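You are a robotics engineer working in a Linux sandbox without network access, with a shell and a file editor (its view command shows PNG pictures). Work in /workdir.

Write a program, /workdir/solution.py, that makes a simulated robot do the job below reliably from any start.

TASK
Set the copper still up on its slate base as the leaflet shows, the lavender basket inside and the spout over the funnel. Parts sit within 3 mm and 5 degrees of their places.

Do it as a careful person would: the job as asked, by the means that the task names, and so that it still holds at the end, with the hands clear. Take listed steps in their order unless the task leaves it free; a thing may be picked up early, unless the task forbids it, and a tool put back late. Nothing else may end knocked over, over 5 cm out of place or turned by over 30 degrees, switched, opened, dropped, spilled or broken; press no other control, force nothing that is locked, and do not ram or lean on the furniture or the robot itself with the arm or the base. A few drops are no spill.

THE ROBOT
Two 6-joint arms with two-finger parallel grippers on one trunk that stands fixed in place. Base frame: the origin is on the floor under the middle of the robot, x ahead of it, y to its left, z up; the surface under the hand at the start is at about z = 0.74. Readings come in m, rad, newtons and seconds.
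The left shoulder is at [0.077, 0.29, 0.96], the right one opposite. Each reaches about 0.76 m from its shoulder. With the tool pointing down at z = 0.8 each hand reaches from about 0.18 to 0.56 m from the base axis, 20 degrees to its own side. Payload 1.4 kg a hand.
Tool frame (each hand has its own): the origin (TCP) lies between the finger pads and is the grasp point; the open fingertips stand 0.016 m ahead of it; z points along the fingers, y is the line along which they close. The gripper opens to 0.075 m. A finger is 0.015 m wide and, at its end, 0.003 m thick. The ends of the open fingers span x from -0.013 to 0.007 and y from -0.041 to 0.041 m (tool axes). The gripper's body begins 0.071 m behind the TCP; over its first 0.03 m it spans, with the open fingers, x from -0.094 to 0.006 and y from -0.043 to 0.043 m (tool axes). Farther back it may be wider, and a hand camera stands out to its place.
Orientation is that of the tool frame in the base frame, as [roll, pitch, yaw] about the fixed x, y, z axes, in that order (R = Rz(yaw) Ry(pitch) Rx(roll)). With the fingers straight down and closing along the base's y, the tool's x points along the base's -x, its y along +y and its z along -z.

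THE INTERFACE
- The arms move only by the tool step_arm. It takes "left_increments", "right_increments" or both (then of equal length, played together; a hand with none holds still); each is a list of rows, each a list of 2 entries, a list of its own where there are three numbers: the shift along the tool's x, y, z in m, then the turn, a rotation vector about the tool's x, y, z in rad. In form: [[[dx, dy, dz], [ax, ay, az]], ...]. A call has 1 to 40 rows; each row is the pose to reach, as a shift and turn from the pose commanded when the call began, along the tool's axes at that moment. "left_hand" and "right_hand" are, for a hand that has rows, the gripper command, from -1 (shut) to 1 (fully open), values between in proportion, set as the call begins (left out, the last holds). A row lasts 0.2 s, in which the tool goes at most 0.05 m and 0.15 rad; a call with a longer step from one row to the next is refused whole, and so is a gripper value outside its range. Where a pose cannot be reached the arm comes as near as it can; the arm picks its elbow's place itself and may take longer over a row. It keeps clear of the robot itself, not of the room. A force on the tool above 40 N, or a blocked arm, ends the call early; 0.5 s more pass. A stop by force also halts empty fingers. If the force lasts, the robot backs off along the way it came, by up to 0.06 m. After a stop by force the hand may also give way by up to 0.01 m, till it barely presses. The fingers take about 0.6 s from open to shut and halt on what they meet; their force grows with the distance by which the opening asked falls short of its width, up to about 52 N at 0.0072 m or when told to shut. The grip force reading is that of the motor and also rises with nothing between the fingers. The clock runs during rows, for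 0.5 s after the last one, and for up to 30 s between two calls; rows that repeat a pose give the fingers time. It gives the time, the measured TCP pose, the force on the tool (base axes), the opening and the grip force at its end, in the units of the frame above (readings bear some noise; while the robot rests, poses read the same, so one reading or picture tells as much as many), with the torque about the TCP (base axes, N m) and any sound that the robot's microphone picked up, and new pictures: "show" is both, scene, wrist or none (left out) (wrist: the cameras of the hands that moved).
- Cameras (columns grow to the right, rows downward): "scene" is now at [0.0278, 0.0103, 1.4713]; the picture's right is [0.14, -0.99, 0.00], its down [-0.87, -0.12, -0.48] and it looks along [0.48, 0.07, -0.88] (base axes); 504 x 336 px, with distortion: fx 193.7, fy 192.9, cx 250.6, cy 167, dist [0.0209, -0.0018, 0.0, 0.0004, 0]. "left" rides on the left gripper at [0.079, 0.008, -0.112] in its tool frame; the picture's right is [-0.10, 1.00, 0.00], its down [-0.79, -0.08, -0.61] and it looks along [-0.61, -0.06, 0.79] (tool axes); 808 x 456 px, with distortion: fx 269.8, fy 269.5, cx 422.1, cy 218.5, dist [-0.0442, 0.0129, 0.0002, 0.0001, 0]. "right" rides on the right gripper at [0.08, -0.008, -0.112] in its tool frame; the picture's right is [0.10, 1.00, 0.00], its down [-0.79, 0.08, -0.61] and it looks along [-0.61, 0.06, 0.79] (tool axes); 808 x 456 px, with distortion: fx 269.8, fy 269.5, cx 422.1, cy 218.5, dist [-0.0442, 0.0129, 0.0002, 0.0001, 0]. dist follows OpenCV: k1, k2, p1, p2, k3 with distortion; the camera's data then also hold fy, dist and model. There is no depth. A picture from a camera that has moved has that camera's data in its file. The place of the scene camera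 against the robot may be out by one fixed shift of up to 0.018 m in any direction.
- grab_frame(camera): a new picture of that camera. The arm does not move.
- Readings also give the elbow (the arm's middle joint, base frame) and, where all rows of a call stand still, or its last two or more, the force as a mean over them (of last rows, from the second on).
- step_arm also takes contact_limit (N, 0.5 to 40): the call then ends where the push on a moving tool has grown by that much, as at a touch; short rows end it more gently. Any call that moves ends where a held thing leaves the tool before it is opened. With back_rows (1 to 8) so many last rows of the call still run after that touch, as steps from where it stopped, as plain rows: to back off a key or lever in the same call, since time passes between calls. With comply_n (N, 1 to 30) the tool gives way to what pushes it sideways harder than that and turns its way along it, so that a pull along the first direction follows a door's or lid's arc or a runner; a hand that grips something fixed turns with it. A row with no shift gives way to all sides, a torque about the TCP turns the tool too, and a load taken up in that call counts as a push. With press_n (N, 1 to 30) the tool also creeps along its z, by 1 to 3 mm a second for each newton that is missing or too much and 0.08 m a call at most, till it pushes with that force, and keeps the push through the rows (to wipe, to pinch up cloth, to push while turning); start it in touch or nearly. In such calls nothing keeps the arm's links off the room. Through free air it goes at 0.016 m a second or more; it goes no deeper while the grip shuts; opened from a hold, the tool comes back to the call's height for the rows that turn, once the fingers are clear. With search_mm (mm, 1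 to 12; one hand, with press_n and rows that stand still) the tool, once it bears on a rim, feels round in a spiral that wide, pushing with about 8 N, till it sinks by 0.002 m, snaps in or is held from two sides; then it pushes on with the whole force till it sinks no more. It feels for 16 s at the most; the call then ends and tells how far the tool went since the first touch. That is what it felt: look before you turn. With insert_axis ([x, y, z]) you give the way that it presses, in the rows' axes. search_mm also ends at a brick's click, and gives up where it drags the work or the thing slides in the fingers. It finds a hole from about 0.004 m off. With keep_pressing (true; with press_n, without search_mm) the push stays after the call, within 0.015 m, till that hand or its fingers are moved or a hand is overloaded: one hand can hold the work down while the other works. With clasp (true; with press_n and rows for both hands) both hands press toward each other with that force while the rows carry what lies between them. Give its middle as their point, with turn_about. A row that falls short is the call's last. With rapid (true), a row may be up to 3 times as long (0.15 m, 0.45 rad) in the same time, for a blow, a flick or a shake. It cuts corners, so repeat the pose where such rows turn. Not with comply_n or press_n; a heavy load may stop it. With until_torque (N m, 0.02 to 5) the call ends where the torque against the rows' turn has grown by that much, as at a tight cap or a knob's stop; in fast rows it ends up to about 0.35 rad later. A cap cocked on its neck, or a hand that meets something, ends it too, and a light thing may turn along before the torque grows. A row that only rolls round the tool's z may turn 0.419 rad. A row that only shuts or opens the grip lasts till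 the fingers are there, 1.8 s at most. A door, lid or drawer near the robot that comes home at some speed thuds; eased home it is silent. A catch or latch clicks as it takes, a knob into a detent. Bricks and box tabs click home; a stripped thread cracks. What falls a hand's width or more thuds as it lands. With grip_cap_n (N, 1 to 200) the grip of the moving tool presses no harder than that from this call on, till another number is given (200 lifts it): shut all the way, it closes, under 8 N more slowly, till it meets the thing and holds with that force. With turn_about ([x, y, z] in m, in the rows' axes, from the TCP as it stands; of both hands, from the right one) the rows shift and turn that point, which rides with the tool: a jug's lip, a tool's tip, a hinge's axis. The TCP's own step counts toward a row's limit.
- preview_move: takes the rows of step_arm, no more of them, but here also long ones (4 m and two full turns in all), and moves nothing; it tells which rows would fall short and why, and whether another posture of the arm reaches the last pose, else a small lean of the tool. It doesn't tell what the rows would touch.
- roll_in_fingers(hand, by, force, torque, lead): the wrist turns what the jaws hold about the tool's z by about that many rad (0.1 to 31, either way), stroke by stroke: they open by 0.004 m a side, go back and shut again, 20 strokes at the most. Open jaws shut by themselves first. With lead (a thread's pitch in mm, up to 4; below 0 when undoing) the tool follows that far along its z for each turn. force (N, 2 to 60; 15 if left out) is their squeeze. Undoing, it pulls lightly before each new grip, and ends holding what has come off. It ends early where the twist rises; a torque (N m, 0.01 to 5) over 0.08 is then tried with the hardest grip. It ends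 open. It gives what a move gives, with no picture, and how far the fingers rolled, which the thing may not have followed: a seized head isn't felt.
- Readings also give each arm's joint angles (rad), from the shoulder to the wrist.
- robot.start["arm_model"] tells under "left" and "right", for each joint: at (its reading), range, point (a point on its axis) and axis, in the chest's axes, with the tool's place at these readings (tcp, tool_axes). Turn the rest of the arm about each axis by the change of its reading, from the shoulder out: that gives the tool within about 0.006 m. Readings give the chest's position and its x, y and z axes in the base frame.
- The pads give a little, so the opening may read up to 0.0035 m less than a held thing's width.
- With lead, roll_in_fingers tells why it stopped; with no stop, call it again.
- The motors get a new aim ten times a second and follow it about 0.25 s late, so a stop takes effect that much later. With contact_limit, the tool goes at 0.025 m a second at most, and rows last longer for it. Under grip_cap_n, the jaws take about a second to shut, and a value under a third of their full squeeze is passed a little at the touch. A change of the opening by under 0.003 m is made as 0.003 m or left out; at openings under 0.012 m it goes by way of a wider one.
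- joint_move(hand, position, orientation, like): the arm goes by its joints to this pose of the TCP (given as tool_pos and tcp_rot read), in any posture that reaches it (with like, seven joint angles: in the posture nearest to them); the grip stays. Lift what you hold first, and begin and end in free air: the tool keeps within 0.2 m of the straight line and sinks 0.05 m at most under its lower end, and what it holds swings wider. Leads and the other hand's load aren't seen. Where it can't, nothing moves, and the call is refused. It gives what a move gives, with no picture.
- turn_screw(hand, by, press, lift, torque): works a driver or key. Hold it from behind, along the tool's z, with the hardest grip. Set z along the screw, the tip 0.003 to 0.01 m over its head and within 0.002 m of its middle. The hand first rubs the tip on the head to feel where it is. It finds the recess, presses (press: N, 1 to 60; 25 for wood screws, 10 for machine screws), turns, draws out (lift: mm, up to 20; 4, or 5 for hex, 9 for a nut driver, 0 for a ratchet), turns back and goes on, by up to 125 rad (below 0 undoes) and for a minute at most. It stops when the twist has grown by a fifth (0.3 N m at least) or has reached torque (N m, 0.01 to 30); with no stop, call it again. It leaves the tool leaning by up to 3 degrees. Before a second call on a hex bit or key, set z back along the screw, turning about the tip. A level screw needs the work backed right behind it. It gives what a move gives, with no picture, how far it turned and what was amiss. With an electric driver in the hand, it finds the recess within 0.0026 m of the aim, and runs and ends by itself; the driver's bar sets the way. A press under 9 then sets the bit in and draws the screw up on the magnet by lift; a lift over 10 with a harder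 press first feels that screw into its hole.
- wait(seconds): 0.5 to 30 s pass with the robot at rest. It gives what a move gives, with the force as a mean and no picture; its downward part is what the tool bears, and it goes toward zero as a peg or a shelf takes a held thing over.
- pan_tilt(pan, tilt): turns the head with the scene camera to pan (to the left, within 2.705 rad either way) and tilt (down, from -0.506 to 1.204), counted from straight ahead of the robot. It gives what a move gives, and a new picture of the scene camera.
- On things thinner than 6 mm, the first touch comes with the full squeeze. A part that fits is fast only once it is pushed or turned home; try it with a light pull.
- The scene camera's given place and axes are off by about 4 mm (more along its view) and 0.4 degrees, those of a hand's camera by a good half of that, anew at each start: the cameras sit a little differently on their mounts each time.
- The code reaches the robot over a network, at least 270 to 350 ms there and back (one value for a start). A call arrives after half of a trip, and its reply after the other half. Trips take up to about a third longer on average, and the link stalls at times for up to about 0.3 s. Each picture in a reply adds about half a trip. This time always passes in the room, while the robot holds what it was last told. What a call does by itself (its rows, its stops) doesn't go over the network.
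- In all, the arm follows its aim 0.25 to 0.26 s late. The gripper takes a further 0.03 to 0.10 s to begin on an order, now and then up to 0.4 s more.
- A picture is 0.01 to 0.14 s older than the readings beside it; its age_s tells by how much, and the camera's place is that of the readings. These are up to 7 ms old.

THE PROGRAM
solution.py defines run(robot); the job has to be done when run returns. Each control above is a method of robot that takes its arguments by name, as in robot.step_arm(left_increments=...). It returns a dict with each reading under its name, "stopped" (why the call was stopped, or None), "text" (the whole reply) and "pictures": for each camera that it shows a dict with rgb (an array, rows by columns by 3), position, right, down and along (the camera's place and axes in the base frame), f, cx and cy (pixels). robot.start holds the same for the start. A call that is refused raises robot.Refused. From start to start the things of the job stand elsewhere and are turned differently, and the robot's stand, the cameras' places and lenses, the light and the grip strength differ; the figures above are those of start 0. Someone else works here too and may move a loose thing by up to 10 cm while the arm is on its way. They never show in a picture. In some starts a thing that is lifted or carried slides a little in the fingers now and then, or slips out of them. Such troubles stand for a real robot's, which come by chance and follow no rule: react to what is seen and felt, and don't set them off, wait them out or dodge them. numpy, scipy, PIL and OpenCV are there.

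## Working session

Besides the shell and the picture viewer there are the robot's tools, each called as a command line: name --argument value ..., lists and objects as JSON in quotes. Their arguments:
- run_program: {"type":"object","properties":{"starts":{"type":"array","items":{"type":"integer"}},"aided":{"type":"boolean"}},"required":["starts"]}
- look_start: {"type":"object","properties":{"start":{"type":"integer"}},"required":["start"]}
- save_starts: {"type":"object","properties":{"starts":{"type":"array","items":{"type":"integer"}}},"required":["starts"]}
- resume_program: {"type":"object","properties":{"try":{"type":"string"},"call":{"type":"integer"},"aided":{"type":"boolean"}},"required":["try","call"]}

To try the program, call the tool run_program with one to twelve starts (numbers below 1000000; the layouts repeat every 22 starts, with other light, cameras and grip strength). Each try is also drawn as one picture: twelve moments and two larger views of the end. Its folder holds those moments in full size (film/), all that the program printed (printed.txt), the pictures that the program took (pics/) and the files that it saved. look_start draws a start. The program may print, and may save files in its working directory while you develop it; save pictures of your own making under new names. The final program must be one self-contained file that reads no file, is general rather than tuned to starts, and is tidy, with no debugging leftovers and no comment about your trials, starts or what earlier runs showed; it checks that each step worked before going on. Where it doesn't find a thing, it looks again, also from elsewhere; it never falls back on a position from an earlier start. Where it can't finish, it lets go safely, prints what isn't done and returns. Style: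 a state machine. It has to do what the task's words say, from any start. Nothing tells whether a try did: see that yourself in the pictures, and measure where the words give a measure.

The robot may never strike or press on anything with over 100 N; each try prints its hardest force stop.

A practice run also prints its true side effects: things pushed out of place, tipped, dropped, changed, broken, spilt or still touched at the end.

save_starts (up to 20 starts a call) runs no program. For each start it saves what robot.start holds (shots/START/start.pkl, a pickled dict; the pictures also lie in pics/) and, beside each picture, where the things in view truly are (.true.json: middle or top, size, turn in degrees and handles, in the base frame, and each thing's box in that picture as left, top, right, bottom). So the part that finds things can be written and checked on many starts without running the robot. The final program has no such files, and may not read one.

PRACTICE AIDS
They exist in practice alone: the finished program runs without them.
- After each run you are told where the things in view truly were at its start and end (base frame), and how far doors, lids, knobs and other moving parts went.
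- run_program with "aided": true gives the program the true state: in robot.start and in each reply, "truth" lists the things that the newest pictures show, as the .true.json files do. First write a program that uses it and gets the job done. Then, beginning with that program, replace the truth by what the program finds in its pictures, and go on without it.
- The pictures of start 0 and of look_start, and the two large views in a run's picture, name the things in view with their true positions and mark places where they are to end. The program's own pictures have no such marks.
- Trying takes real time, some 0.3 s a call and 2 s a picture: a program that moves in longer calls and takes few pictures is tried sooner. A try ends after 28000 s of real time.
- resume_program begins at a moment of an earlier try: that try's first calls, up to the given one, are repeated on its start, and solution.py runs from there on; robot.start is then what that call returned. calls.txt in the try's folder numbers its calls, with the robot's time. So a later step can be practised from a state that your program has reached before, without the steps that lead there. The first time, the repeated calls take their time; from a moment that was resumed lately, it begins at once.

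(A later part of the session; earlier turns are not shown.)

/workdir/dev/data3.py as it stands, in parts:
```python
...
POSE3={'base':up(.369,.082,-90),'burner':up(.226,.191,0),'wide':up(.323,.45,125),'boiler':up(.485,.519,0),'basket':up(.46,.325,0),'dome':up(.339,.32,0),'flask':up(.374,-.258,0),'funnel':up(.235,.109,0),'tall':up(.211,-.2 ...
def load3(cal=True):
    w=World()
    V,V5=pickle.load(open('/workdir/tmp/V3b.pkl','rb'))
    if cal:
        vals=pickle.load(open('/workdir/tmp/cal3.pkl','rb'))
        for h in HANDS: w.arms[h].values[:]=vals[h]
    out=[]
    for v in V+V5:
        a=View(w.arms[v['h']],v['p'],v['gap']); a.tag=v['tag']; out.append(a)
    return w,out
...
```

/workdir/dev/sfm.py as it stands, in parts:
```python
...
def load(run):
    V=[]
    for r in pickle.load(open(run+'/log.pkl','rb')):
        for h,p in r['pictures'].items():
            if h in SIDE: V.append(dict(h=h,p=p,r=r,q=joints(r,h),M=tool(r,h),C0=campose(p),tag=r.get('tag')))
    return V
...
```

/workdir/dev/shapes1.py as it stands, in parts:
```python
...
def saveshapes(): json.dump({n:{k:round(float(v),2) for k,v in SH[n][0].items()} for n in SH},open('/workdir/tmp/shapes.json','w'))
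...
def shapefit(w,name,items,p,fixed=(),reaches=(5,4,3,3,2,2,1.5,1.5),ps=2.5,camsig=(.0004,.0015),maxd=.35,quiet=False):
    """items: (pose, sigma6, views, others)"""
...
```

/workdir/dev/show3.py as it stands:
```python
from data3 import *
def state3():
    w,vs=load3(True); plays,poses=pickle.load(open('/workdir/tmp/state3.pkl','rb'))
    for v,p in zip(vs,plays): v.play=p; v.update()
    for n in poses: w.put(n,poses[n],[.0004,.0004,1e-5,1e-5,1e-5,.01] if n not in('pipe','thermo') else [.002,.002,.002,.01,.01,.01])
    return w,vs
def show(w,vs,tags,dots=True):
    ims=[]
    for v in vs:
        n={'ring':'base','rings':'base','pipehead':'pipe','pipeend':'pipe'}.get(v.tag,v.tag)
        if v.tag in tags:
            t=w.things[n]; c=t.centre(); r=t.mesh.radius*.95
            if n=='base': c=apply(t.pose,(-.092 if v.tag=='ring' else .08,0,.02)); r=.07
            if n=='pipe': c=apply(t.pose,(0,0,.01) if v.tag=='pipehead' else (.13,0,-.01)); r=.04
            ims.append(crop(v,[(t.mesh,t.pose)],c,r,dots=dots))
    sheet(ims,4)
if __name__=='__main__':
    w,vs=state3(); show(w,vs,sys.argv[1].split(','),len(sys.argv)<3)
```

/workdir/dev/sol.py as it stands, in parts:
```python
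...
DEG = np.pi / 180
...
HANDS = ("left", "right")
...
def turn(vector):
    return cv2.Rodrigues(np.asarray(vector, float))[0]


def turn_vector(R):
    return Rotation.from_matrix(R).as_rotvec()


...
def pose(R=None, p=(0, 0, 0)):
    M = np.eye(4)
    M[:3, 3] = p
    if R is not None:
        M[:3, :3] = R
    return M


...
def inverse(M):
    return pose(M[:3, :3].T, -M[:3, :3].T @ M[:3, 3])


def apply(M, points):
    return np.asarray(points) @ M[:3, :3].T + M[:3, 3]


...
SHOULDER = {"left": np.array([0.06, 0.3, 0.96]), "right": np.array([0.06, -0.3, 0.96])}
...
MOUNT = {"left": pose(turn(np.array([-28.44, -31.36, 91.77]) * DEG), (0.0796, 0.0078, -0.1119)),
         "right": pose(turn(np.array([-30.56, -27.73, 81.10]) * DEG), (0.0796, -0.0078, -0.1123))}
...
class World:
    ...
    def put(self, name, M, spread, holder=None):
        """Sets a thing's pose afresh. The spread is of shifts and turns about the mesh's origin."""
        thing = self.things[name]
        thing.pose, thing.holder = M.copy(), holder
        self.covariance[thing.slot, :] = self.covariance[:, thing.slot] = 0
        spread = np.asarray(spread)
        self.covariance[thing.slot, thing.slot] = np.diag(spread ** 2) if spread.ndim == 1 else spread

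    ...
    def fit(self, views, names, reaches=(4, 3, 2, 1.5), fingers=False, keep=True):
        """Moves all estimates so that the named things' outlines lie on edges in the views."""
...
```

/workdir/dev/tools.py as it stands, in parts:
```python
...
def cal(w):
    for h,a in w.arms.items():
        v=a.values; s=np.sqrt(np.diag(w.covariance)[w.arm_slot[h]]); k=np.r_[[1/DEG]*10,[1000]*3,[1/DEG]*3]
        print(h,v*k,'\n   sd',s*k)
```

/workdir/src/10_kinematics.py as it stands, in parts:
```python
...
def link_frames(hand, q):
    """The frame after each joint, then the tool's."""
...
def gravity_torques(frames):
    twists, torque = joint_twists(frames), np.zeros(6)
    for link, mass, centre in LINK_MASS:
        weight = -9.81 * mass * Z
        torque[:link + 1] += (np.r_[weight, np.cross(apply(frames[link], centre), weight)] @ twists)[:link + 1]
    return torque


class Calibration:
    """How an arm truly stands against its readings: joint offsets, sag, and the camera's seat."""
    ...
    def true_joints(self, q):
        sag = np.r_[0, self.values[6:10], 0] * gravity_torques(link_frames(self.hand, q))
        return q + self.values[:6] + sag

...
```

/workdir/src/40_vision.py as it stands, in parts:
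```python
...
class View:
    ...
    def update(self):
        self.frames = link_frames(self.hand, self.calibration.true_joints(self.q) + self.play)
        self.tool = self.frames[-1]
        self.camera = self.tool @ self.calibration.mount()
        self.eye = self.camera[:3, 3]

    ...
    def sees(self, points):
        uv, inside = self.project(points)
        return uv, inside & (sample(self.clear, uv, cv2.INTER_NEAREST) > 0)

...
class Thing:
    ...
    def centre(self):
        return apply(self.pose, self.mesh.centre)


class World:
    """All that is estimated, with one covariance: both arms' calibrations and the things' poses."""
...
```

View /workdir/tmp/a.png

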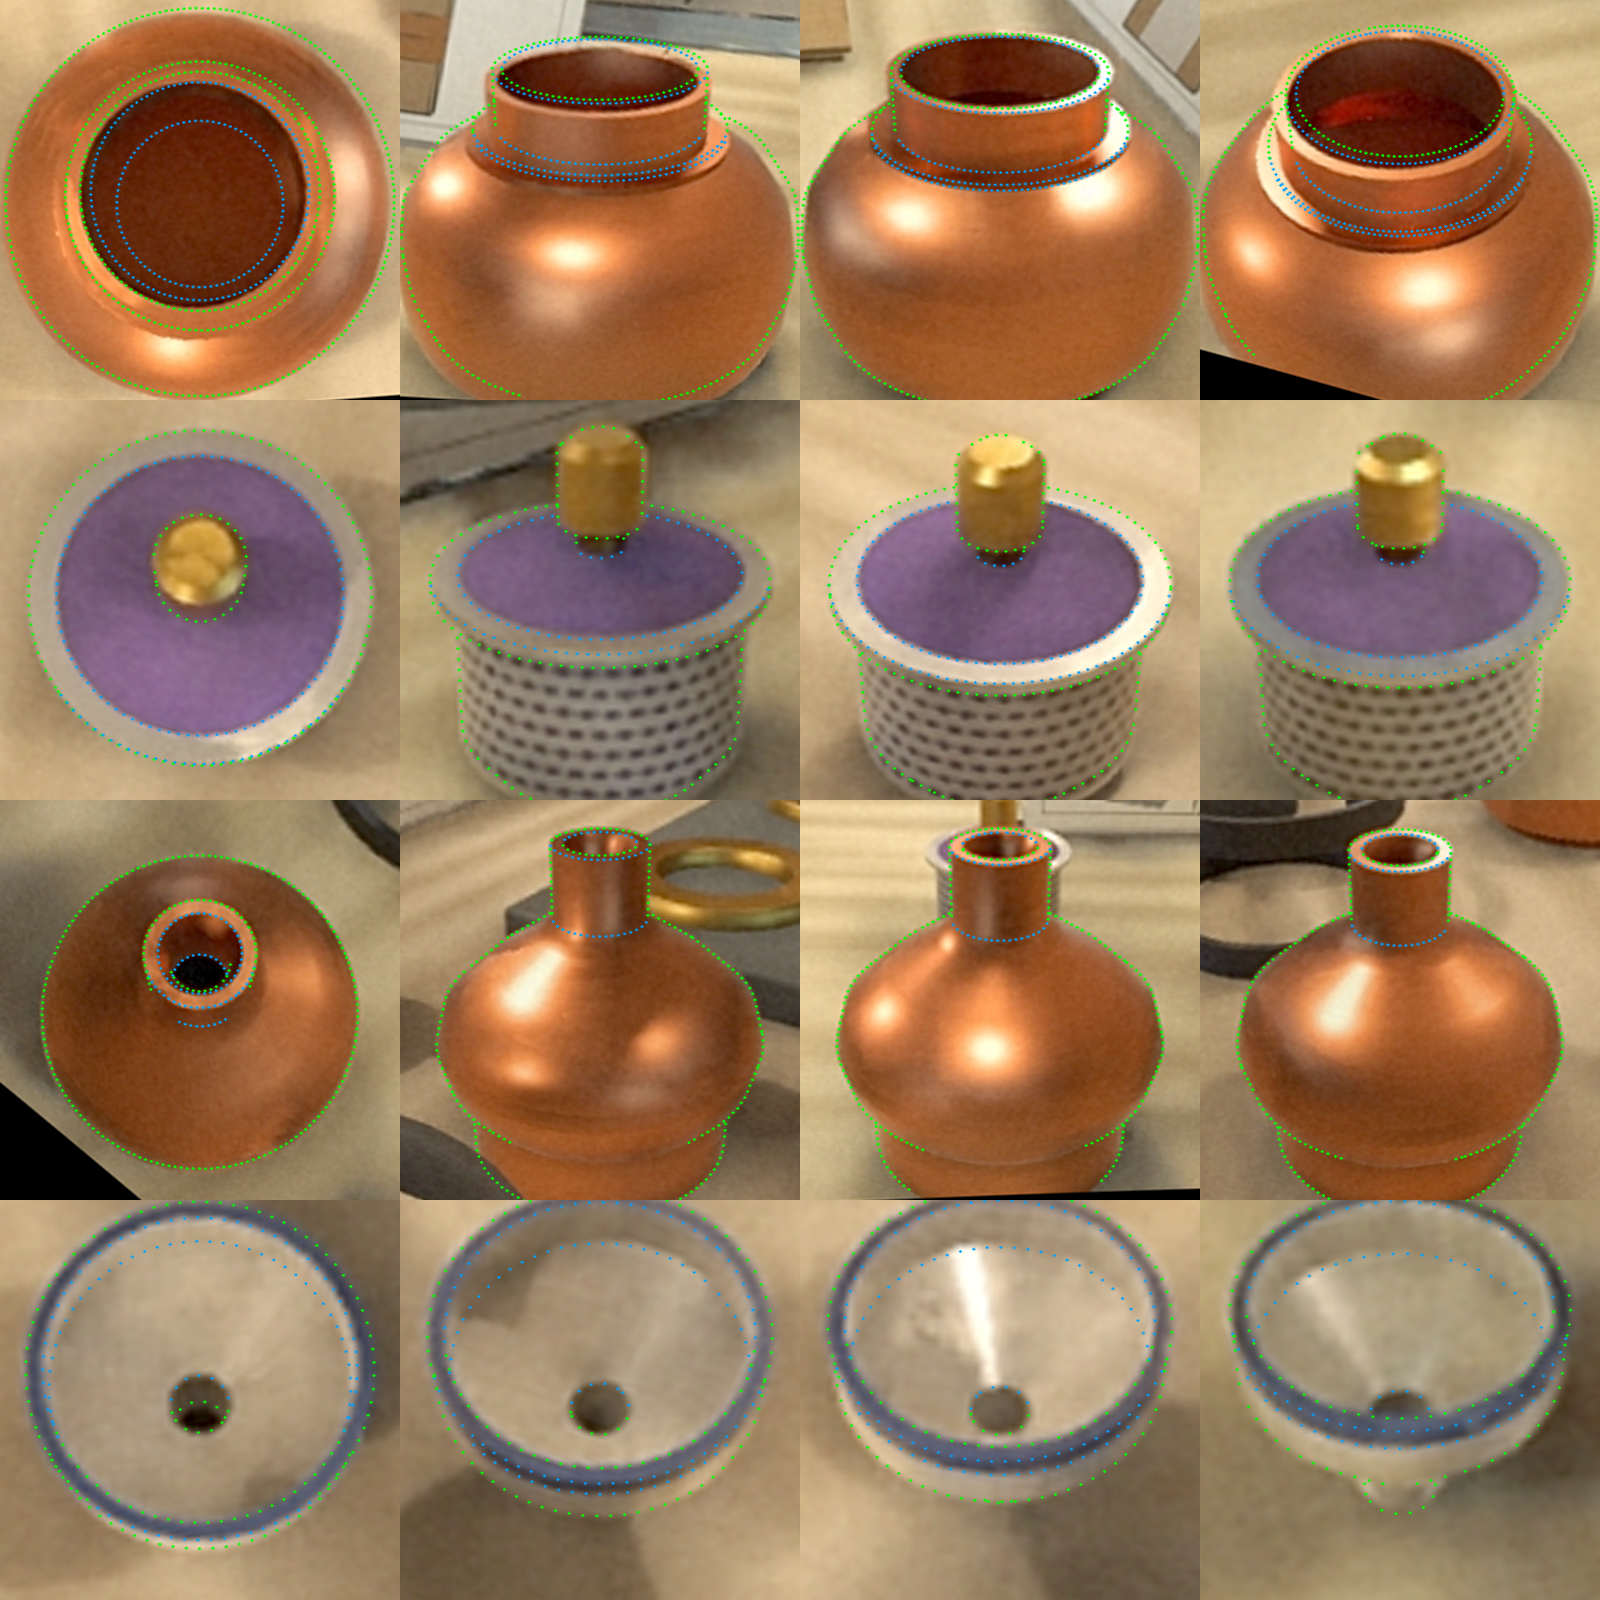

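```bash
cd /workdir && cat > tmp/c7.py <<'E'
from show3 import *
w,vs=state3()
prev={}
rows={h:[] for h in HANDS}
for v in vs:
    d=v.q-prev.get(v.hand,v.q); prev[v.hand]=v.q
    if np.abs(v.play).max()==0: continue
    g=gravity_torques(v.frames)
    e=w.arms[v.hand].true_joints(v.q)+v.play-v.q
    rows[v.hand].append((v.q,d,g,v.play,e))
    print(v.hand[0],'%-8s'%v.tag,'q',v.q,'play',v.play/DEG,'dir',np.sign(d).astype(int),'g',g[1:])
for h in HANDS:
    q,d,g,p,e=map(np.array,zip(*rows[h]))
    for j in range(6): print(h,j,'corr dir %.2f q %.2f sin2q %.2f g %.2f sg %.2f'%tuple(np.corrcoef(a,p[:,j])[0,1] for a in (np.sign(d[:,j]),q[:,j],np.sin(2*q[:,j]),g[:,j]+1e-9*q[:,0],np.sign(g[:,j])+1e-9*q[:,0])))
E
./py tmp/c7.py
```

```text
l burner   q [-0.69  0.11  2.15  0.89 -0.    0.39] play [-0.06 -0.01  0.16  0.15 -0.27 -0.06] dir [0 0 0 0 0 0] g [ 5.18  4.41 -0.03  0.01  0.  ]
l burner   q [-0.11 -0.47  2.61  0.8   0.57  0.85] play [0.46 0.02 0.05 0.51 0.04 0.68] dir [ 1 -1  1 -1  1  1] g [ 1.3   4.92  0.27 -0.24  0.01]
l burner   q [-0.56  0.04  2.2   1.2  -0.25 -1.75] play [-0.06 -0.17  0.17  0.19  0.02 -0.35] dir [-1  1 -1  1 -1 -1] g [ 4.27  4.06 -0.42  0.08 -0.01]
l burner   q [-0.39  0.25  1.97  1.42  0.28  1.85] play [-0.16 -0.08  0.16 -0.15 -0.35 -0.21] dir [ 1  1 -1  1  1  1] g [ 5.68  3.83 -0.68 -0.09  0.01]
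l wide     q [ 0.9   0.09  2.23  0.79  0.14 -1.69] play [ 0.24  0.1  -0.46  0.22  0.47  0.55] dir [ 1 -1  1 -1 -1 -1] g [ 5.02  4.44  0.09 -0.11  0.  ]
l wide     q [ 0.21 -0.52  2.86  0.07 -0.55 -0.48] play [ 0.61 -0.13 -0.08 -0.11  0.66  0.53] dir [-1 -1  1 -1 -1  1] g [1.27 5.25 0.96 0.17 0.  ]
l wide     q [ 0.23  0.53  1.6   1.23 -0.56 -1.94] play [ 0.09 -0.01 -0.21 -0.42  0.38  0.2 ] dir [ 1  1 -1  1 -1 -1] g [ 8.26  4.4  -0.26  0.22  0.  ]
l wide     q [ 0.88 -0.02  2.29  0.5   0.43  0.46] play [ 0.71  0.56 -0.48  0.08  0.75  0.48] dir [ 1 -1  1 -1  1  1] g [ 4.79  4.95  0.51 -0.18  0.01]
l boiler   q [ 0.22  0.74  1.27  1.23 -0.2   1.85] play [ 0.02 -0.1  -0.37 -0.38 -0.13  0.1 ] dir [-1  1 -1  1 -1  1] g [ 9.89  4.7  -0.09  0.13  0.  ]
l boiler   q [ 0.48  0.15  2.38 -0.32 -0.15  0.15] play [-0.08  0.05 -0.06 -0.08 -0.08  0.24] dir [ 1 -1  1 -1  1 -1] g [ 6.02  4.96  1.19  0.04 -0.  ]
l boiler   q [ 0.18  0.49  1.76  0.66 -0.74 -1.27] play [ 0.2   0.1  -0.2  -0.41  0.33  0.09] dir [-1  1 -1  1 -1 -1] g [8.41 4.83 0.35 0.28 0.  ]
l boiler   q [0.54 0.43 1.78 0.43 0.36 1.04] play [ 0.56 -0.23 -0.17  0.12 -0.05 -0.25] dir [ 1 -1  1 -1  1  1] g [ 8.43  5.25  0.7  -0.13 -0.01]
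l basket   q [-0.14  0.49  1.66  0.97 -0.03  1.55] play [ 0.22 -0.12 -0.09 -0.09  0.09  0.1 ] dir [-1  1 -1  1 -1  1] g [ 8.26  4.69  0.06  0.04 -0.  ]
l basket   q [0.46 0.11 2.32 0.19 0.76 0.87] play [ 0.45  0.32 -0.36  0.17  0.71  0.55] dir [ 1 -1  1 -1  1 -1] g [ 5.55  4.72  0.67 -0.28  0.  ]
l basket   q [-0.25  0.29  2.03  0.52 -0.8  -0.71] play [ 0.15  0.02  0.11 -0.39 -0.02  0.15] dir [-1  1 -1  1 -1 -1] g [ 6.86  4.7   0.4   0.31 -0.01]
l basket   q [-0.27  0.8   1.19  1.36 -0.69 -1.96] play [ 0.06  0.01 -0.12 -0.14  0.06 -0.24] dir [-1  1 -1  1  1 -1] g [10.08  4.56 -0.24  0.27  0.  ]
l dome     q [ 0.34  0.24  2.01  0.9  -0.01 -1.43] play [ 0.35 -0.14 -0.26  0.24  0.6   0.27] dir [ 1 -1  1 -1  1  1] g [ 6.24  4.48  0.   -0.04  0.  ]
l dome     q [0.6  0.11 2.28 0.94 0.79 1.79] play [ 0.54  0.6  -0.57  0.54  0.21  0.85] dir [ 1 -1  1  1  1  1] g [ 4.75  3.94 -0.23 -0.32  0.  ]
l dome     q [ 0.1  -0.63  2.87  0.1  -0.06 -0.  ] play [ 0.58 -0.28 -0.1   0.28  0.63  0.36] dir [-1 -1  1 -1 -1 -1] g [0.86 5.61 1.08 0.01 0.  ]
l dome     q [-0.38  0.09  2.26  0.91 -0.73 -1.88] play [ 0.01  0.03  0.08  0.12 -0.03 -0.19] dir [-1  1 -1  1 -1 -1] g [ 4.69  4.13 -0.13  0.29  0.01]
l funnel   q [-1.02  0.21  2.04  0.81 -0.04  0.82] play [-0.23  0.06  0.08  0.25 -0.17 -0.14] dir [-1  1 -1 -1  1  1] g [ 6.1   4.58  0.11  0.04 -0.  ]
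l funnel   q [-0.89  0.31  1.87  1.32 -0.33 -1.6 ] play [-0.41  0.02  0.24  0.1   0.01 -0.71] dir [ 1  1 -1  1 -1 -1] g [ 6.36  4.09 -0.5   0.11 -0.01]
l funnel   q [-0.89 -0.16  2.43  0.55 -0.01  0.1 ] play [-0.39 -0.05  0.35 -0.03 -0.49 -0.25] dir [ 1 -1  1 -1  1  1] g [ 3.53  4.9   0.46  0.   -0.  ]
l funnel   q [-0.5   0.11  2.15  1.01  0.48  1.32] play [-0.   -0.18  0.33 -0.25 -0.41 -0.11] dir [ 1  1 -1  1  1  1] g [ 5.    4.27 -0.17 -0.19  0.01]
l ring     q [-0.22  0.49  1.64  1.04 -0.04 -0.81] play [ 0.11 -0.1  -0.04  0.11  0.02  0.08] dir [ 1  1 -1  1 -1 -1] g [ 8.22  4.61 -0.05 -0.01 -0.  ]
l ring     q [-0.01  0.48  1.7   1.25  0.68  1.5 ] play [ 0.08 -0.19  0.09 -0.15 -0.14  0.22] dir [ 1 -1  1  1  1  1] g [ 7.7   4.23 -0.37 -0.27  0.01]
l ring     q [-0.71  0.29  1.98  0.95 -0.64 -1.85] play [-0.2  -0.05  0.3   0.07 -0.08 -0.5 ] dir [-1 -1  1 -1 -1 -1] g [ 6.46  4.34 -0.08  0.25  0.01]
l ring     q [-0.56 -0.09  2.42  0.38 -0.5  -0.59] play [-0.27 -0.23  0.3  -0.09 -0.06  0.02] dir [ 1 -1  1 -1  1  1] g [ 4.08  4.89  0.6   0.19 -0.  ]
r flask    q [-0.06  0.35  1.84  0.95  0.04  1.18] play [-0.23  0.03 -0.15  0.05 -0.19 -0.17] dir [0 0 0 0 0 0] g [ 7.14  4.59  0.02  0.01 -0.  ]
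r flask    q [ 0.3  -0.48  2.8   0.04  0.15  0.34] play [-0.39 -0.22  0.02  0.13 -0.5  -0.22] dir [ 1 -1  1 -1  1 -1] g [ 1.64  5.38  1.05 -0.04 -0.  ]
r flask    q [0.68 0.18 2.16 1.08 0.78 1.9 ] play [ 0.06  0.06  0.16 -0.31 -0.04  0.19] dir [ 1  1 -1  1  1  1] g [ 5.21  3.96 -0.32 -0.31  0.  ]
r flask    q [ 0.09  0.22  2.    0.85 -0.33 -1.51] play [-0.12 -0.04 -0.03  0.05 -0.   -0.1 ] dir [-1  1 -1 -1 -1 -1] g [6.21 4.66 0.14 0.12 0.  ]
r tall     q [-0.15 -0.3   2.53  0.91  0.    1.32] play [-0.2   0.13 -0.25  0.26 -0.11 -0.4 ] dir [-1 -1  1  1  1  1] g [ 2.14  4.52  0.02  0.03 -0.  ]
r tall     q [ 0.01 -0.59  2.68  0.85 -0.52 -0.98] play [-0.64  0.09 -0.21  0.69 -0.29 -0.81] dir [ 1 -1  1 -1 -1 -1] g [ 0.57  5.02  0.31  0.21 -0.  ]
r tall     q [ 0.29 -0.05  2.32  1.03 -0.36 -1.96] play [-0.35 -0.01 -0.05  0.05  0.1  -0.2 ] dir [ 1  1 -1  1  1 -1] g [ 3.71  4.26 -0.17  0.13  0.  ]
r tall     q [-0.    0.29  2.02  1.43 -0.48 -1.43] play [-0.17  0.14 -0.11 -0.08  0.24 -0.28] dir [-1  1 -1  1 -1  1] g [ 5.67  3.53 -0.8   0.16 -0.02]
r pot      q [-0.01  0.7   1.3   1.25  0.08  1.41] play [-0.07 -0.18  0.04 -0.28 -0.31 -0.14] dir [-1  1 -1 -1  1  1] g [ 9.57  4.65 -0.14 -0.01  0.  ]
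r pot      q [0.38 0.21 2.24 0.03 0.56 0.6 ] play [-0.08 -0.02  0.07 -0.22 -0.31 -0.05] dir [ 1 -1  1 -1  1 -1] g [ 6.39  4.89  0.89 -0.19 -0.  ]
r pot      q [-0.06  0.06  2.45 -0.21 -0.23 -0.24] play [-0.01  0.14  0.02 -0.29 -0.37  0.06] dir [-1 -1  1 -1 -1 -1] g [5.3  4.94 1.12 0.06 0.  ]
r pot      q [ 0.03  0.45  1.72  0.73 -0.5  -1.46] play [-0.02 -0.03 -0.14  0.13 -0.13 -0.09] dir [ 1  1 -1  1 -1 -1] g [8.28 4.98 0.38 0.19 0.01]
r pipehead q [ 0.58  0.76  1.21  1.08  0.06 -1.6 ] play [ 0.07 -0.24  0.26 -0.24 -0.03  0.15] dir [ 1  1 -1  1  1 -1] g [10.24  4.97  0.16 -0.07  0.  ]
r pipehead q [ 0.29  0.39  2.05 -0.09 -0.43 -0.37] play [-0.16 -0.1   0.07 -0.1  -0.12 -0.01] dir [-1 -1  1 -1 -1  1] g [7.9  5.08 1.05 0.13 0.  ]
r pipehead q [0.66 0.52 1.81 0.16 0.67 0.76] play [ 0.02  0.09 -0.02 -0.21  0.13  0.06] dir [ 1  1 -1  1  1  1] g [ 8.93  5.16  0.87 -0.22 -0.  ]
r pipehead q [ 0.11  0.65  1.44  1.02 -0.84 -1.53] play [-0.29  0.19 -0.24  0.37 -0.12 -0.24] dir [-1  1 -1  1 -1 -1] g [9.4  4.76 0.06 0.33 0.  ]
r pipeend  q [ 0.85  0.29  1.97  0.92  0.17 -1.58] play [ 0.04 -0.03  0.13 -0.07  0.05  0.23] dir [ 1 -1  1 -1  1 -1] g [ 6.52  4.39 -0.04 -0.12 -0.  ]
r pipeend  q [ 0.13  0.06  2.36  0.42 -0.83 -1.12] play [-0.29  0.4  -0.16  0.11 -0.22 -0.38] dir [-1 -1  1 -1 -1  1] g [ 4.89  4.49  0.42  0.31 -0.  ]
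r pipeend  q [0.84 0.03 2.43 0.04 0.5  0.53] play [ 0.19 -0.05  0.12 -0.01  0.05  0.01] dir [ 1 -1  1 -1  1  1] g [ 4.95  4.84  0.87 -0.18  0.  ]
r pipeend  q [ 0.27  0.61  1.52  1.15 -0.67 -1.9 ] play [-0.16 -0.07 -0.03 -0.05  0.15 -0.07] dir [-1  1 -1  1 -1 -1] g [ 8.84  4.5  -0.16  0.27  0.  ]
r thermo   q [ 0.68  0.02  2.27  0.83 -0.   -1.89] play [-0.04 -0.08  0.06  0.1   0.04  0.06] dir [ 1 -1  1 -1  1  1] g [ 4.49  4.45  0.08 -0.04  0.  ]
r thermo   q [ 0.62 -0.13  2.41  0.63  0.47  0.88] play [ 0.07 -0.18  0.08  0.12 -0.09 -0.  ] dir [-1 -1  1 -1  1  1] g [ 3.6   4.78  0.36 -0.19  0.  ]
r thermo   q [ 0.25  0.17  2.07  0.84 -0.45 -1.64] play [-0.27  0.04 -0.13  0.22  0.04 -0.14] dir [-1  1 -1  1 -1 -1] g [5.79 4.61 0.13 0.17 0.  ]
r thermo   q [0.72 0.21 2.01 1.1  0.51 1.63] play [ 0.09 -0.04  0.09 -0.14 -0.05  0.29] dir [ 1  1 -1  1  1  1] g [ 5.82  4.32 -0.21 -0.21  0.  ]
r rings    q [ 0.93  0.51  1.63  0.99  0.01 -1.87] play [ 0.08 -0.01  0.11 -0.09  0.16  0.25] dir [ 1  1 -1 -1 -1 -1] g [ 8.39  4.67  0.04 -0.04  0.  ]
r rings    q [ 0.66  0.18  2.15  0.19 -0.04 -0.11] play [ 0.08 -0.18  0.23 -0.16  0.12 -0.04] dir [-1 -1  1 -1 -1  1] g [6.43 5.17 0.88 0.01 0.  ]
r rings    q [0.97 0.74 1.21 1.3  0.52 1.27] play [ 0.2   0.03 -0.01 -0.12  0.05  0.4 ] dir [ 1  1 -1  1  1  1] g [ 9.86  4.67 -0.15 -0.22  0.01]
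r rings    q [ 0.7   0.53  1.57  0.91 -0.38 -1.23] play [-0.04 -0.08  0.2  -0.22  0.21  0.07] dir [-1 -1  1 -1 -1 -1] g [8.75 4.89 0.21 0.14 0.  ]
l base     q [-0.51  0.24  1.64  1.25  0.01  0.  ] play [-0.24 -0.05  0.05  0.08 -0.3  -0.23] dir [ 1  1 -1 -1  1  1] g [ 6.63  4.85  0.   -0.01  0.  ]
l base     q [-0.74  0.28  1.56  1.27  0.02 -0.79] play [-0.43  0.03  0.15  0.05 -0.32 -0.36] dir [-1 -1  1  1 -1 -1] g [ 6.96  4.89  0.04 -0.04  0.  ]
l base     q [-0.44  0.35  1.59  1.23 -0.12 -1.21] play [-0.23 -0.05  0.01  0.14 -0.09 -0.19] dir [ 1  1 -1 -1  1 -1] g [ 7.39  4.78 -0.04  0.02 -0.  ]
l base     q [-0.76  0.53  1.28  1.31 -0.02 -0.64] play [-0.48 -0.01  0.17 -0.04 -0.28 -0.41] dir [-1  1 -1  1 -1  1] g [ 8.72  4.87  0.02 -0.01  0.  ]
l base     q [-0.98  0.93  0.86  1.38 -0.52 -0.92] play [-0.25  0.02  0.24 -0.02 -0.18 -0.47] dir [-1  1 -1  1 -1  1] g [11.    4.77 -0.07  0.21 -0.01]
l base     q [-0.94 -0.04  2.12  0.59 -0.37 -1.64] play [-0.72  0.14  0.14 -0.06 -0.27 -0.31] dir [ 1 -1  1 -1  1 -1] g [4.99 5.41 0.69 0.12 0.02]
l base     q [-0.49 -0.11  2.03  1.08 -0.14  0.  ] play [-0.08  0.02 -0.04  0.23 -0.15 -0.11] dir [-1  1  1  1 -1  1] g [ 4.08  5.03  0.19  0.06 -0.  ]
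l base     q [-0.34 -0.03  2.14  0.76 -0.14 -0.19] play [-0.04 -0.11  0.17 -0.08 -0.03  0.13] dir [ 1 -1  1 -1 -1 -1] g [ 4.74  5.08  0.39  0.05 -0.  ]
l base     q [-0.94  0.11  1.91  0.78  0.    0.71] play [-0.35  0.16  0.15 -0.26 -0.41 -0.21] dir [-1  1 -1  1 -1  1] g [ 6.04  5.28  0.5   0.01 -0.01]
l base     q [-0.61  0.46  1.48  1.37 -0.08  0.32] play [-0.23  0.03  0.07 -0.22 -0.2  -0.24] dir [ 1  1  1  1 -1 -1] g [ 7.97  4.57 -0.26  0.04 -0.  ]
l base     q [-0.61 -0.02  2.23  0.54  0.34  1.46] play [-0.31 -0.    0.13 -0.17 -0.32 -0.04] dir [ 1 -1  1  1  1  1] g [ 4.87  5.1   0.57 -0.12 -0.01]
l base     q [-0.37  0.23  1.67  1.02  0.18  1.76] play [-0.22  0.   -0.13 -0.12 -0.13 -0.05] dir [ 1  1 -1  1 -1  1] g [ 6.9   5.2   0.35 -0.05 -0.01]
r base     q [ 0.25  0.27  1.6   1.09 -0.39 -0.11] play [-0.06 -0.06  0.   -0.02  0.02 -0.1 ] dir [-1  1 -1  1  1  1] g [ 7.08  5.11  0.27  0.17 -0.01]
r base     q [0.95 0.39 1.4  1.28 0.1  0.21] play [ 0.22  0.07 -0.12  0.12  0.08  0.22] dir [ 1  1 -1 -1  1  1] g [ 7.81  4.96  0.12 -0.05  0.  ]
r base     q [ 0.6   0.65  1.1   1.29 -0.03  0.58] play [ 0.02 -0.06 -0.01 -0.02  0.19  0.19] dir [-1  1 -1  1 -1 -1] g [ 9.6   4.99  0.16  0.03 -0.  ]
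r base     q [ 0.48  0.58  1.32  1.16 -0.02  0.88] play [-0.    0.03 -0.15  0.09 -0.16 -0.11] dir [-1 -1  1 -1  1  1] g [ 9.16  4.97  0.13  0.03 -0.  ]
r base     q [1.02 0.59 1.24 1.11 0.05 1.06] play [ 0.37  0.11 -0.11  0.08  0.27  0.3 ] dir [ 1 -1  1  1  1 -1] g [ 9.44  5.14  0.3  -0.   -0.  ]
r base     q [0.86 0.51 1.49 1.16 0.43 1.69] play [ 0.22 -0.01  0.07 -0.05 -0.07  0.23] dir [-1 -1  1  1  1  1] g [ 8.49  4.8   0.01 -0.17 -0.  ]
r base     q [1.24 0.88 0.99 1.03 0.55 0.32] play [ 0.28  0.14  0.15 -0.21  0.28  0.24] dir [ 1 -1  1 -1  1 -1] g [11.12  5.18  0.34 -0.24  0.01]
r base     q [ 0.9   0.33  1.48  1.09  0.05 -0.84] play [ 0.35  0.08 -0.03 -0.03  0.04  0.14] dir [-1 -1  1 -1  1 -1] g [ 7.63  5.2   0.36 -0.06  0.01]
r base     q [ 0.84  0.24  1.93  0.42 -0.41 -1.07] play [ 0.22  0.01 -0.04  0.15  0.27 -0.04] dir [-1 -1  1 -1 -1 -1] g [7.15 5.38 0.79 0.13 0.01]
r base     q [ 0.94  0.1   1.9   0.7  -0.14 -0.28] play [ 0.11 -0.1   0.09  0.06  0.17  0.01] dir [ 1 -1 -1  1  1 -1] g [6.07 5.44 0.65 0.05 0.  ]
r base     q [1.14 0.55 1.51 0.57 0.31 0.7 ] play [ 0.36  0.05  0.03 -0.01  0.17  0.15] dir [ 1  1 -1  1  1  1] g [ 9.43  5.45  0.72 -0.12 -0.  ]
r base     q [0.88 0.   1.84 1.06 0.09 0.66] play [ 0.55 -0.01 -0.01  0.13  0.29  0.37] dir [-1 -1  1  1 -1 -1] g [ 5.1   5.2   0.35 -0.03 -0.  ]
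left 0 corr dir 0.04 q 0.83 sin2q 0.81 g 0.83 sg 0.83
left 1 corr dir -0.11 q 0.01 sin2q 0.00 g -0.00 sg 0.27
left 2 corr dir -0.17 q -0.04 sin2q -0.01 g -0.01 sg -0.86
left 3 corr dir -0.41 q -0.08 sin2q 0.14 g 0.00 sg 0.07
left 4 corr dir -0.08 q 0.01 sin2q 0.00 g -0.06 sg -0.08
left 5 corr dir 0.11 q 0.30 sin2q 0.06 g 0.24 sg 0.33
right 0 corr dir 0.10 q 0.80 sin2q 0.63 g 0.80 sg 0.80
right 1 corr dir -0.02 q 0.02 sin2q 0.03 g -0.01 sg -0.11
right 2 corr dir 0.07 q -0.10 sin2q 0.03 g 0.11 sg 0.52
right 3 corr dir 0.02 q 0.09 sin2q 0.39 g -0.03 sg 0.32
right 4 corr dir -0.08 q 0.04 sin2q 0.01 g -0.07 sg -0.05
right 5 corr dir 0.01 q 0.29 sin2q 0.28 g 0.26 sg 0.22
```

```bash
cd /workdir && cat > tmp/c8.py <<'E'
from show3 import *
w,vs=state3()
use=[v for v in vs if v.tag not in('grip','own')]
Calibration.PLAY=np.ones(6)*1.*DEG
for n,t in w.things.items():
    if n not in('pipe','thermo'):
        M=t.pose.copy(); M[:3,3]=POSE3[n][:3,3]; w.put(n,M,[.0001,.0001,1e-5,1e-5,1e-5,.003])
World.FREE_POINTS=15
w.fit(use,list(SH),(9,8,6,5,4,3,2,1.5),fingers=True,keep=False); cal(w)
World.FREE_POINTS=30
for it in range(2):
  for n in SH:
    t=w.things[n]; near=[v for v in use if np.linalg.norm(v.eye-t.centre())<(.4 if n!='base' else .3) and v.sees(t.centre()[None])[1][0]]
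    others=[(o.mesh,o.pose) for o in w.things.values() if o is not t]
    p=shapefit(w,n,[(t.pose,[1e-3,1e-3,1e-5,1e-5,1e-5,.02] if n not in('pipe','thermo') else [.002,.002,.002,.01,.01,.02],near,others)],SH[n][0],fixed=('lx','ly','H','t'),reaches=(4,3,2,1.5) if n!='boiler' else (8,6,4,3,2,1.5),camsig=(.0005,.001),quiet=it==0)
    SH[n][0].update(p); t.mesh=mk(n)
  for v in use: v.update()
  w.fit(use,list(SH),(4,3,2,1.5),fingers=True,keep=False)
saveshapes()
pickle.dump({h:w.arms[h].values for h in HANDS},open('/workdir/tmp/cal3.pkl','wb'))
pickle.dump(([v.play for v in vs],{n:t.pose for n,t in w.things.items()}),open('/workdir/tmp/state3.pkl','wb'))
pickle.dump([(v.hand,v.tag,v.q,v.camera) for v in use],open('/workdir/tmp/cams3.pkl','wb'))
for n,t in w.things.items(): print(n,(t.pose[:3,3]-POSE3[n][:3,3])*1000)
E
time ./py tmp/c8.py
cat > tmp/c9.py <<'E'
from tools import *
from scipy.optimize import least_squares
C=pickle.load(open('/workdir/tmp/cams3.pkl','rb'))
def model(h,q,P):
    g=gravity_torques(link_frames(h,q))
    qq=q+P['off']+P['sag']*g+P['gain']*q+P['s1']*np.sin(q)+P['c1']*np.cos(q)+P['bl']*np.tanh(g/.1)
    F=link_frames(h,qq); M=F[-1].copy()
    M[:3,3]+=P['len'][0]*F[1][:3,2]+P['len'][1]*F[2][:3,2]+P['len'][2]*F[3][:3,2]
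    B=pose(None,SHOULDER[h]); M=B@pose(turn(np.r_[P['tilt'],0]),P['sh'])@inverse(B)@M
    return M@pose(turn(P['cr'])@MOUNT[h][:3,:3],MOUNT[h][:3,3]+P['cp'])
SP=dict(off=[.05]*6,sag=[0,.003,.003,.01,.01,0],cp=[.002]*3,cr=[.004]*3,sh=[.005]*3,tilt=[.01]*2,gain=[.01]*6,s1=[.01]*6,c1=[.01]*6,bl=[0,0,0,.003,.003,0],len=[.003]*3)
for extra in ([],['sh'],['tilt'],['sh','tilt'],['gain'],['s1','c1'],['len'],['sh','len'],['sh','bl'],['sh','gain']):
  for h in HANDS:
    D=[c for c in C if c[0]==h]; keys=['off','sag','cp','cr']+extra
    def unpack(x):
        P={k:np.zeros(len(v)) for k,v in SP.items()}; i=0
        for k in keys: n=len(SP[k]); P[k]=x[i:i+n]*SP[k]; i+=n
        return P
    def res(x,raw=False):
        P=unpack(x); o=[]
        for _,_,q,M in D:
            m=model(h,q,P); pt=M[:3,3]+.2*M[:3,2]-.06*M[:3,1]; o.append(np.r_[(apply(m@inverse(M),pt)-pt)/.0004,turn_vector(m[:3,:3]@M[:3,:3].T)/.002])
        return np.array(o) if raw else np.r_[np.ravel(o),x]
    s=least_squares(res,np.zeros(sum(len(SP[k]) for k in keys)),loss='soft_l1'); r=res(s.x,True)*np.r_[[.4]*3,[.002/DEG]*3]; P=unpack(s.x)
    print(extra,h,'cost %.0f'%s.cost,'mad',np.median(np.abs(r),0)*1.48,' '.join('%s %s'%(k,P[k]*(1000 if k in('cp','sh','len') else 1/DEG)) for k in ['off','sag']+extra))
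E
./py tmp/c9.py
```

```text
left [ 0.76 -1.75  1.06 -1.    0.63 -5.04  0.11  0.01  0.81  0.54 -1.74  1.41  2.45  0.    0.04  0.46] 
   sd [1.5  1.   1.5  2.   2.   3.5  0.08 0.15 0.5  0.5  1.6  1.6  1.6  0.2  0.2  0.2 ]
right [ 0.54 -1.82  0.88 -1.48  0.81 -0.24  0.11  0.06  0.33  0.27 -2.85 -0.47  3.19  0.02  0.09 -0.29] 
   sd [1.5  1.   1.5  2.   2.   3.5  0.08 0.15 0.5  0.5  1.6  1.6  1.6  0.2  0.2  0.2 ]
base rms 0.24 28 views dict(h=16.8, t=26.0, lx=157.5, ly=65.0, x1=-93.0, i1=27.2, o1=44.3, ti1=28.1, to1=43.1, x2=47.7, i2=25.9, o2=34.3, ti2=26.9, to2=33.0, x3=120.1, i3=24.0, o3=28.5, ti3=25.2, to3=27.2) loose: {}
burner rms 0.22 33 views dict(r0=23.8, z1=1.3, R=24.9, z2=21.5, r3=20.5, z3=27.4, z4=30.1, rn=7.0, z5=37.9, rw=3.1, H=44.0) loose: {'r3': np.float64(0.4), 'z3': np.float64(0.4)}
wide rms 0.21 14 views dict(bi=46.3, bo=50.3, hb=12.7, ht=47.0, ti0=46.3, ti=47.4, hc=58.4, l0=47.0, l1=49.6, lw=7.9, R=50.2, H=60.0) loose: {}
tall rms 0.22 12 views dict(bi=36.2, bo=40.1, hb=12.7, ht=77.0, ti0=36.1, ti=37.2, hc=88.7, l0=36.8, l1=39.4, lw=7.9, R=40.1, H=90.0) loose: {}
boiler rms 0.21 9 views dict(r0=33.4, r1=50.8, z1=7.4, r2=53.5, z2=14.9, R=54.9, z3=29.2, r4=52.1, z4=43.1, r5=44.4, z5=54.5, r6=34.6, z6=60.0, zl=62.0, rn=28.8, ri=25.6, H=77.0) loose: {'r0': np.float64(1.9), 'z2': np.float64(0.9), 'z3': np.float64(0.5), 'z4': np.float64(0.4), 'r5': np.float64(0.4), 'z5': np.float64(0.5)}
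basket rms 0.23 25 views dict(r0=14.7, z1=5.9, R=24.3, zf=33.6, zt=35.7, rf=28.0, rl=23.4, zl=39.9, rs=3.9, zk=44.7, rk=6.8, zc=56.3, rc=4.6, H=59.0) loose: {'r0': np.float64(0.7), 'zc': np.float64(0.3)}
dome rms 0.23 26 views dict(rb=34.1, zb=16.8, r1=39.5, z1=22.9, R=41.9, z2=32.5, r3=39.2, z3=42.6, r4=28.3, z4=52.6, rn=11.5, z5=63.6, ri=8.6, rh=6.6, zh=73.7, H=83.0) loose: {'zb': np.float64(0.4), 'r4': np.float64(0.7), 'z4': np.float64(0.5), 'zh': np.float64(1.7)}
flask rms 0.25 23 views dict(R=21.9, za=9.3, zb=26.2, zs=31.8, rn=11.5, zn=44.0, ri=7.9, H=56.0) loose: {'zn': np.float64(0.3)}
funnel rms 0.20 34 views dict(rs=4.2, zs=3.7, zc=25.1, R=20.1, zb=30.8, Rb=20.3, ri=18.3, rh=3.7, zh=14.8, H=34.0) loose: {'zs': np.float64(0.4)}
pot rms 0.24 18 views dict(r0=27.9, z0=7.8, R=40.9, Hp=66.1, ri=37.8, rt=11.5, ti=8.6, H=90.0, zs=23.7, xs=72.5, zs1=19.4, zs2=8.9, rs=1.7) loose: {'r0': np.float64(0.4), 'zs2': np.float64(0.4)}
pipe rms 0.23 36 views dict(rh=9.4, rc=10.3, hc=5.4, H=40.0, ri=6.3, zt=25.0, L=140.2, z1=6.0, rb=13.3, rt=6.0, ze=-24.8, re=10.4, he=4.9) loose: {'z1': np.float64(0.3), 'rb': np.float64(0.3), 'ze': np.float64(0.4)}
thermo rms 0.26 24 views dict(r0=0.7, z1=3.9, rs=1.7, zc=14.0, rc=9.2, zd=26.0, rg=5.9, zg=58.9, rt=3.8, H=62.0) loose: {'z1': np.float64(0.9), 'zg': np.float64(0.4)}
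base [ 0.48 -0.71 -0.03]
burner [ 0.27 -0.51 -0.02]
wide [-0.37  1.44 -0.01]
tall [ 0.65 -1.18 -0.02]
boiler [ 0.33  1.5  -0.01]
basket [0.27 0.71 0.05]
dome [-0.01  0.86  0.  ]
flask [ 0.23 -1.28  0.03]
funnel [-0.04  0.11  0.01]
pot [ 0.39 -1.58 -0.02]
pipe [ 0.75 -0.95 -0.  ]
thermo [ 0.84 -1.97 -0.41]
[] left cost 502 mad [1.57 1.88 1.06 0.31 0.22 0.15] off [ 0.68 -1.8   0.5  -0.84  0.55 -4.66] sag [-0.    0.12  0.08  0.43  0.41  0.  ]
[] right cost 284 mad [0.75 0.85 0.6  0.26 0.2  0.14] off [ 0.47 -1.27  0.95 -1.82  0.73 -0.59] sag [-0.    0.07  0.07  0.11  0.29 -0.  ]
['sh'] left cost 262 mad [0.49 0.6  0.78 0.34 0.19 0.12] off [ 0.26 -0.71  0.23 -1.41  0.69 -5.06] sag [ 0.    0.06  0.09  0.35  0.15 -0.  ] sh [-1.97  4.42  1.75]
['sh'] right cost 219 mad [0.74 0.56 0.57 0.22 0.13 0.14] off [ 0.2  -0.5  -0.16 -1.7   0.75 -0.84] sag [-0.    0.04  0.16  0.24  0.28  0.  ] sh [-3.64 -0.12  1.67]
['tilt'] left cost 382 mad [1.25 1.65 0.43 0.11 0.13 0.14] off [ 0.7  -1.27  1.35 -0.95  0.87 -4.69] sag [-0.    0.11 -0.08  0.64  1.09 -0.  ] tilt [ 0.2  -0.59]
['tilt'] right cost 224 mad [1.   1.08 0.24 0.1  0.11 0.13] off [ 0.47 -0.85  1.53 -1.79  0.52 -0.52] sag [-0.    0.06 -0.06  0.29  0.87 -0.  ] tilt [-0.07 -0.49]
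['sh', 'tilt'] left cost 116 mad [0.51 0.42 0.31 0.06 0.1  0.13] off [ 0.44  0.05  0.23 -0.99  0.89 -4.9 ] sag [-0.    0.05 -0.01  0.53  0.87 -0.  ] sh [-3.26  3.9   0.32] tilt [ 0.11 -0.71]
['sh', 'tilt'] right cost 143 mad [0.59 0.55 0.24 0.09 0.09 0.14] off [ 0.22  0.02  0.34 -1.52  0.53 -0.74] sag [ 0.    0.03  0.02  0.39  0.96 -0.  ] sh [-3.71 -0.46  0.67] tilt [ 0.05 -0.61]
['gain'] left cost 466 mad [1.57 1.09 0.96 0.31 0.24 0.22] off [ 0.81 -1.72  1.18 -1.66  0.55 -4.65] sag [ 0.    0.11 -0.07  1.02  0.24  0.  ] gain [ 0.29  0.09  0.07  0.65 -0.03  0.03]
['gain'] right cost 266 mad [0.87 0.53 0.7  0.24 0.24 0.14] off [ 0.34 -1.66  1.13 -2.05  0.74 -0.6 ] sag [ 0.    0.14 -0.    0.36  0.08 -0.  ] gain [ 0.19 -0.35  0.1   0.25 -0.   -0.01]
['s1', 'c1'] left cost 447 mad [1.43 1.4  0.94 0.29 0.19 0.25] off [ 0.15 -2.3   1.81 -2.05  0.99 -4.65] sag [-0.    0.18 -0.12  1.04  0.17 -0.  ] s1 [ 0.15 -0.39 -0.36  1.23 -0.04  0.03] c1 [ 0.68  0.17  0.    0.35 -0.48 -0.04]
['s1', 'c1'] right cost 251 mad [0.74 0.58 0.58 0.18 0.2  0.15] off [ 0.81 -2.27  2.29 -2.52  0.63 -0.55] sag [-0.    0.3  -0.2   0.48  0.15 -0.  ] s1 [-0.03 -1.75 -0.06  0.61  0.04 -0.  ] c1 [-0.43 -0.13 -0.02  0.37  0.12 -0.1 ]
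['len'] left cost 448 mad [1.71 1.37 0.74 0.36 0.16 0.15] off [ 0.75 -1.17  0.3  -0.76  0.58 -4.59] sag [-0.    0.08  0.01  0.7   0.24 -0.  ] len [ 1.79 -3.26  4.8 ]
['len'] right cost 268 mad [0.8  0.77 0.69 0.23 0.19 0.13] off [ 0.47 -1.19  0.7  -1.75  0.74 -0.59] sag [0.   0.06 0.1  0.37 0.17 0.  ] len [ 1.32 -1.4   3.17]
['sh', 'len'] left cost 256 mad [0.47 0.56 0.7  0.34 0.19 0.13] off [ 0.29 -0.88  0.27 -1.28  0.69 -5.03] sag [-0.    0.07  0.08  0.49  0.01  0.  ] sh [-1.89  4.19  1.31] len [ 1.12 -0.37  2.  ]
['sh', 'len'] right cost 211 mad [0.55 0.51 0.58 0.2  0.17 0.14] off [ 0.21 -0.75 -0.24 -1.66  0.75 -0.83] sag [ 0.    0.05  0.2   0.31  0.12 -0.  ] sh [-3.69 -0.24  1.78] len [0.91 0.24 1.74]
['sh', 'bl'] left cost 255 mad [0.46 0.63 0.8  0.34 0.17 0.13] off [ 0.27 -0.71  0.27 -1.38  0.68 -5.04] sag [-0.    0.06  0.08  0.19 -0.3  -0.  ] sh [-1.95  4.35  1.76] bl [ 0.    0.   -0.    0.11  0.11  0.  ]
['sh', 'bl'] right cost 212 mad [0.6  0.62 0.6  0.2  0.13 0.14] off [ 0.2  -0.46  0.05 -1.82  0.75 -0.84] sag [-0.    0.03  0.13  0.14 -0.23 -0.  ] sh [-3.54 -0.07  2.18] bl [ 0.   -0.   -0.    0.1   0.12  0.  ]
['sh', 'gain'] left cost 256 mad [0.47 0.58 0.84 0.37 0.19 0.12] off [ 0.27 -0.82  0.25 -1.91  0.68 -5.02] sag [ 0.    0.1   0.03  0.71 -0.26 -0.  ] sh [-2.29  4.33  2.5 ] gain [-0.06 -0.21  0.14  0.42 -0.23  0.02]
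['sh', 'gain'] right cost 209 mad [0.62 0.55 0.48 0.19 0.14 0.12] off [ 0.19 -0.62 -0.13 -2.41  0.75 -0.84] sag [-0.    0.07  0.1   0.72 -0.01 -0.  ] sh [-3.69 -0.12  2.62] gain [ 0.   -0.05  0.18  0.52 -0.16 -0.04]
real	1m15.187s
user	1m12.654s
sys	0m2.516s
```

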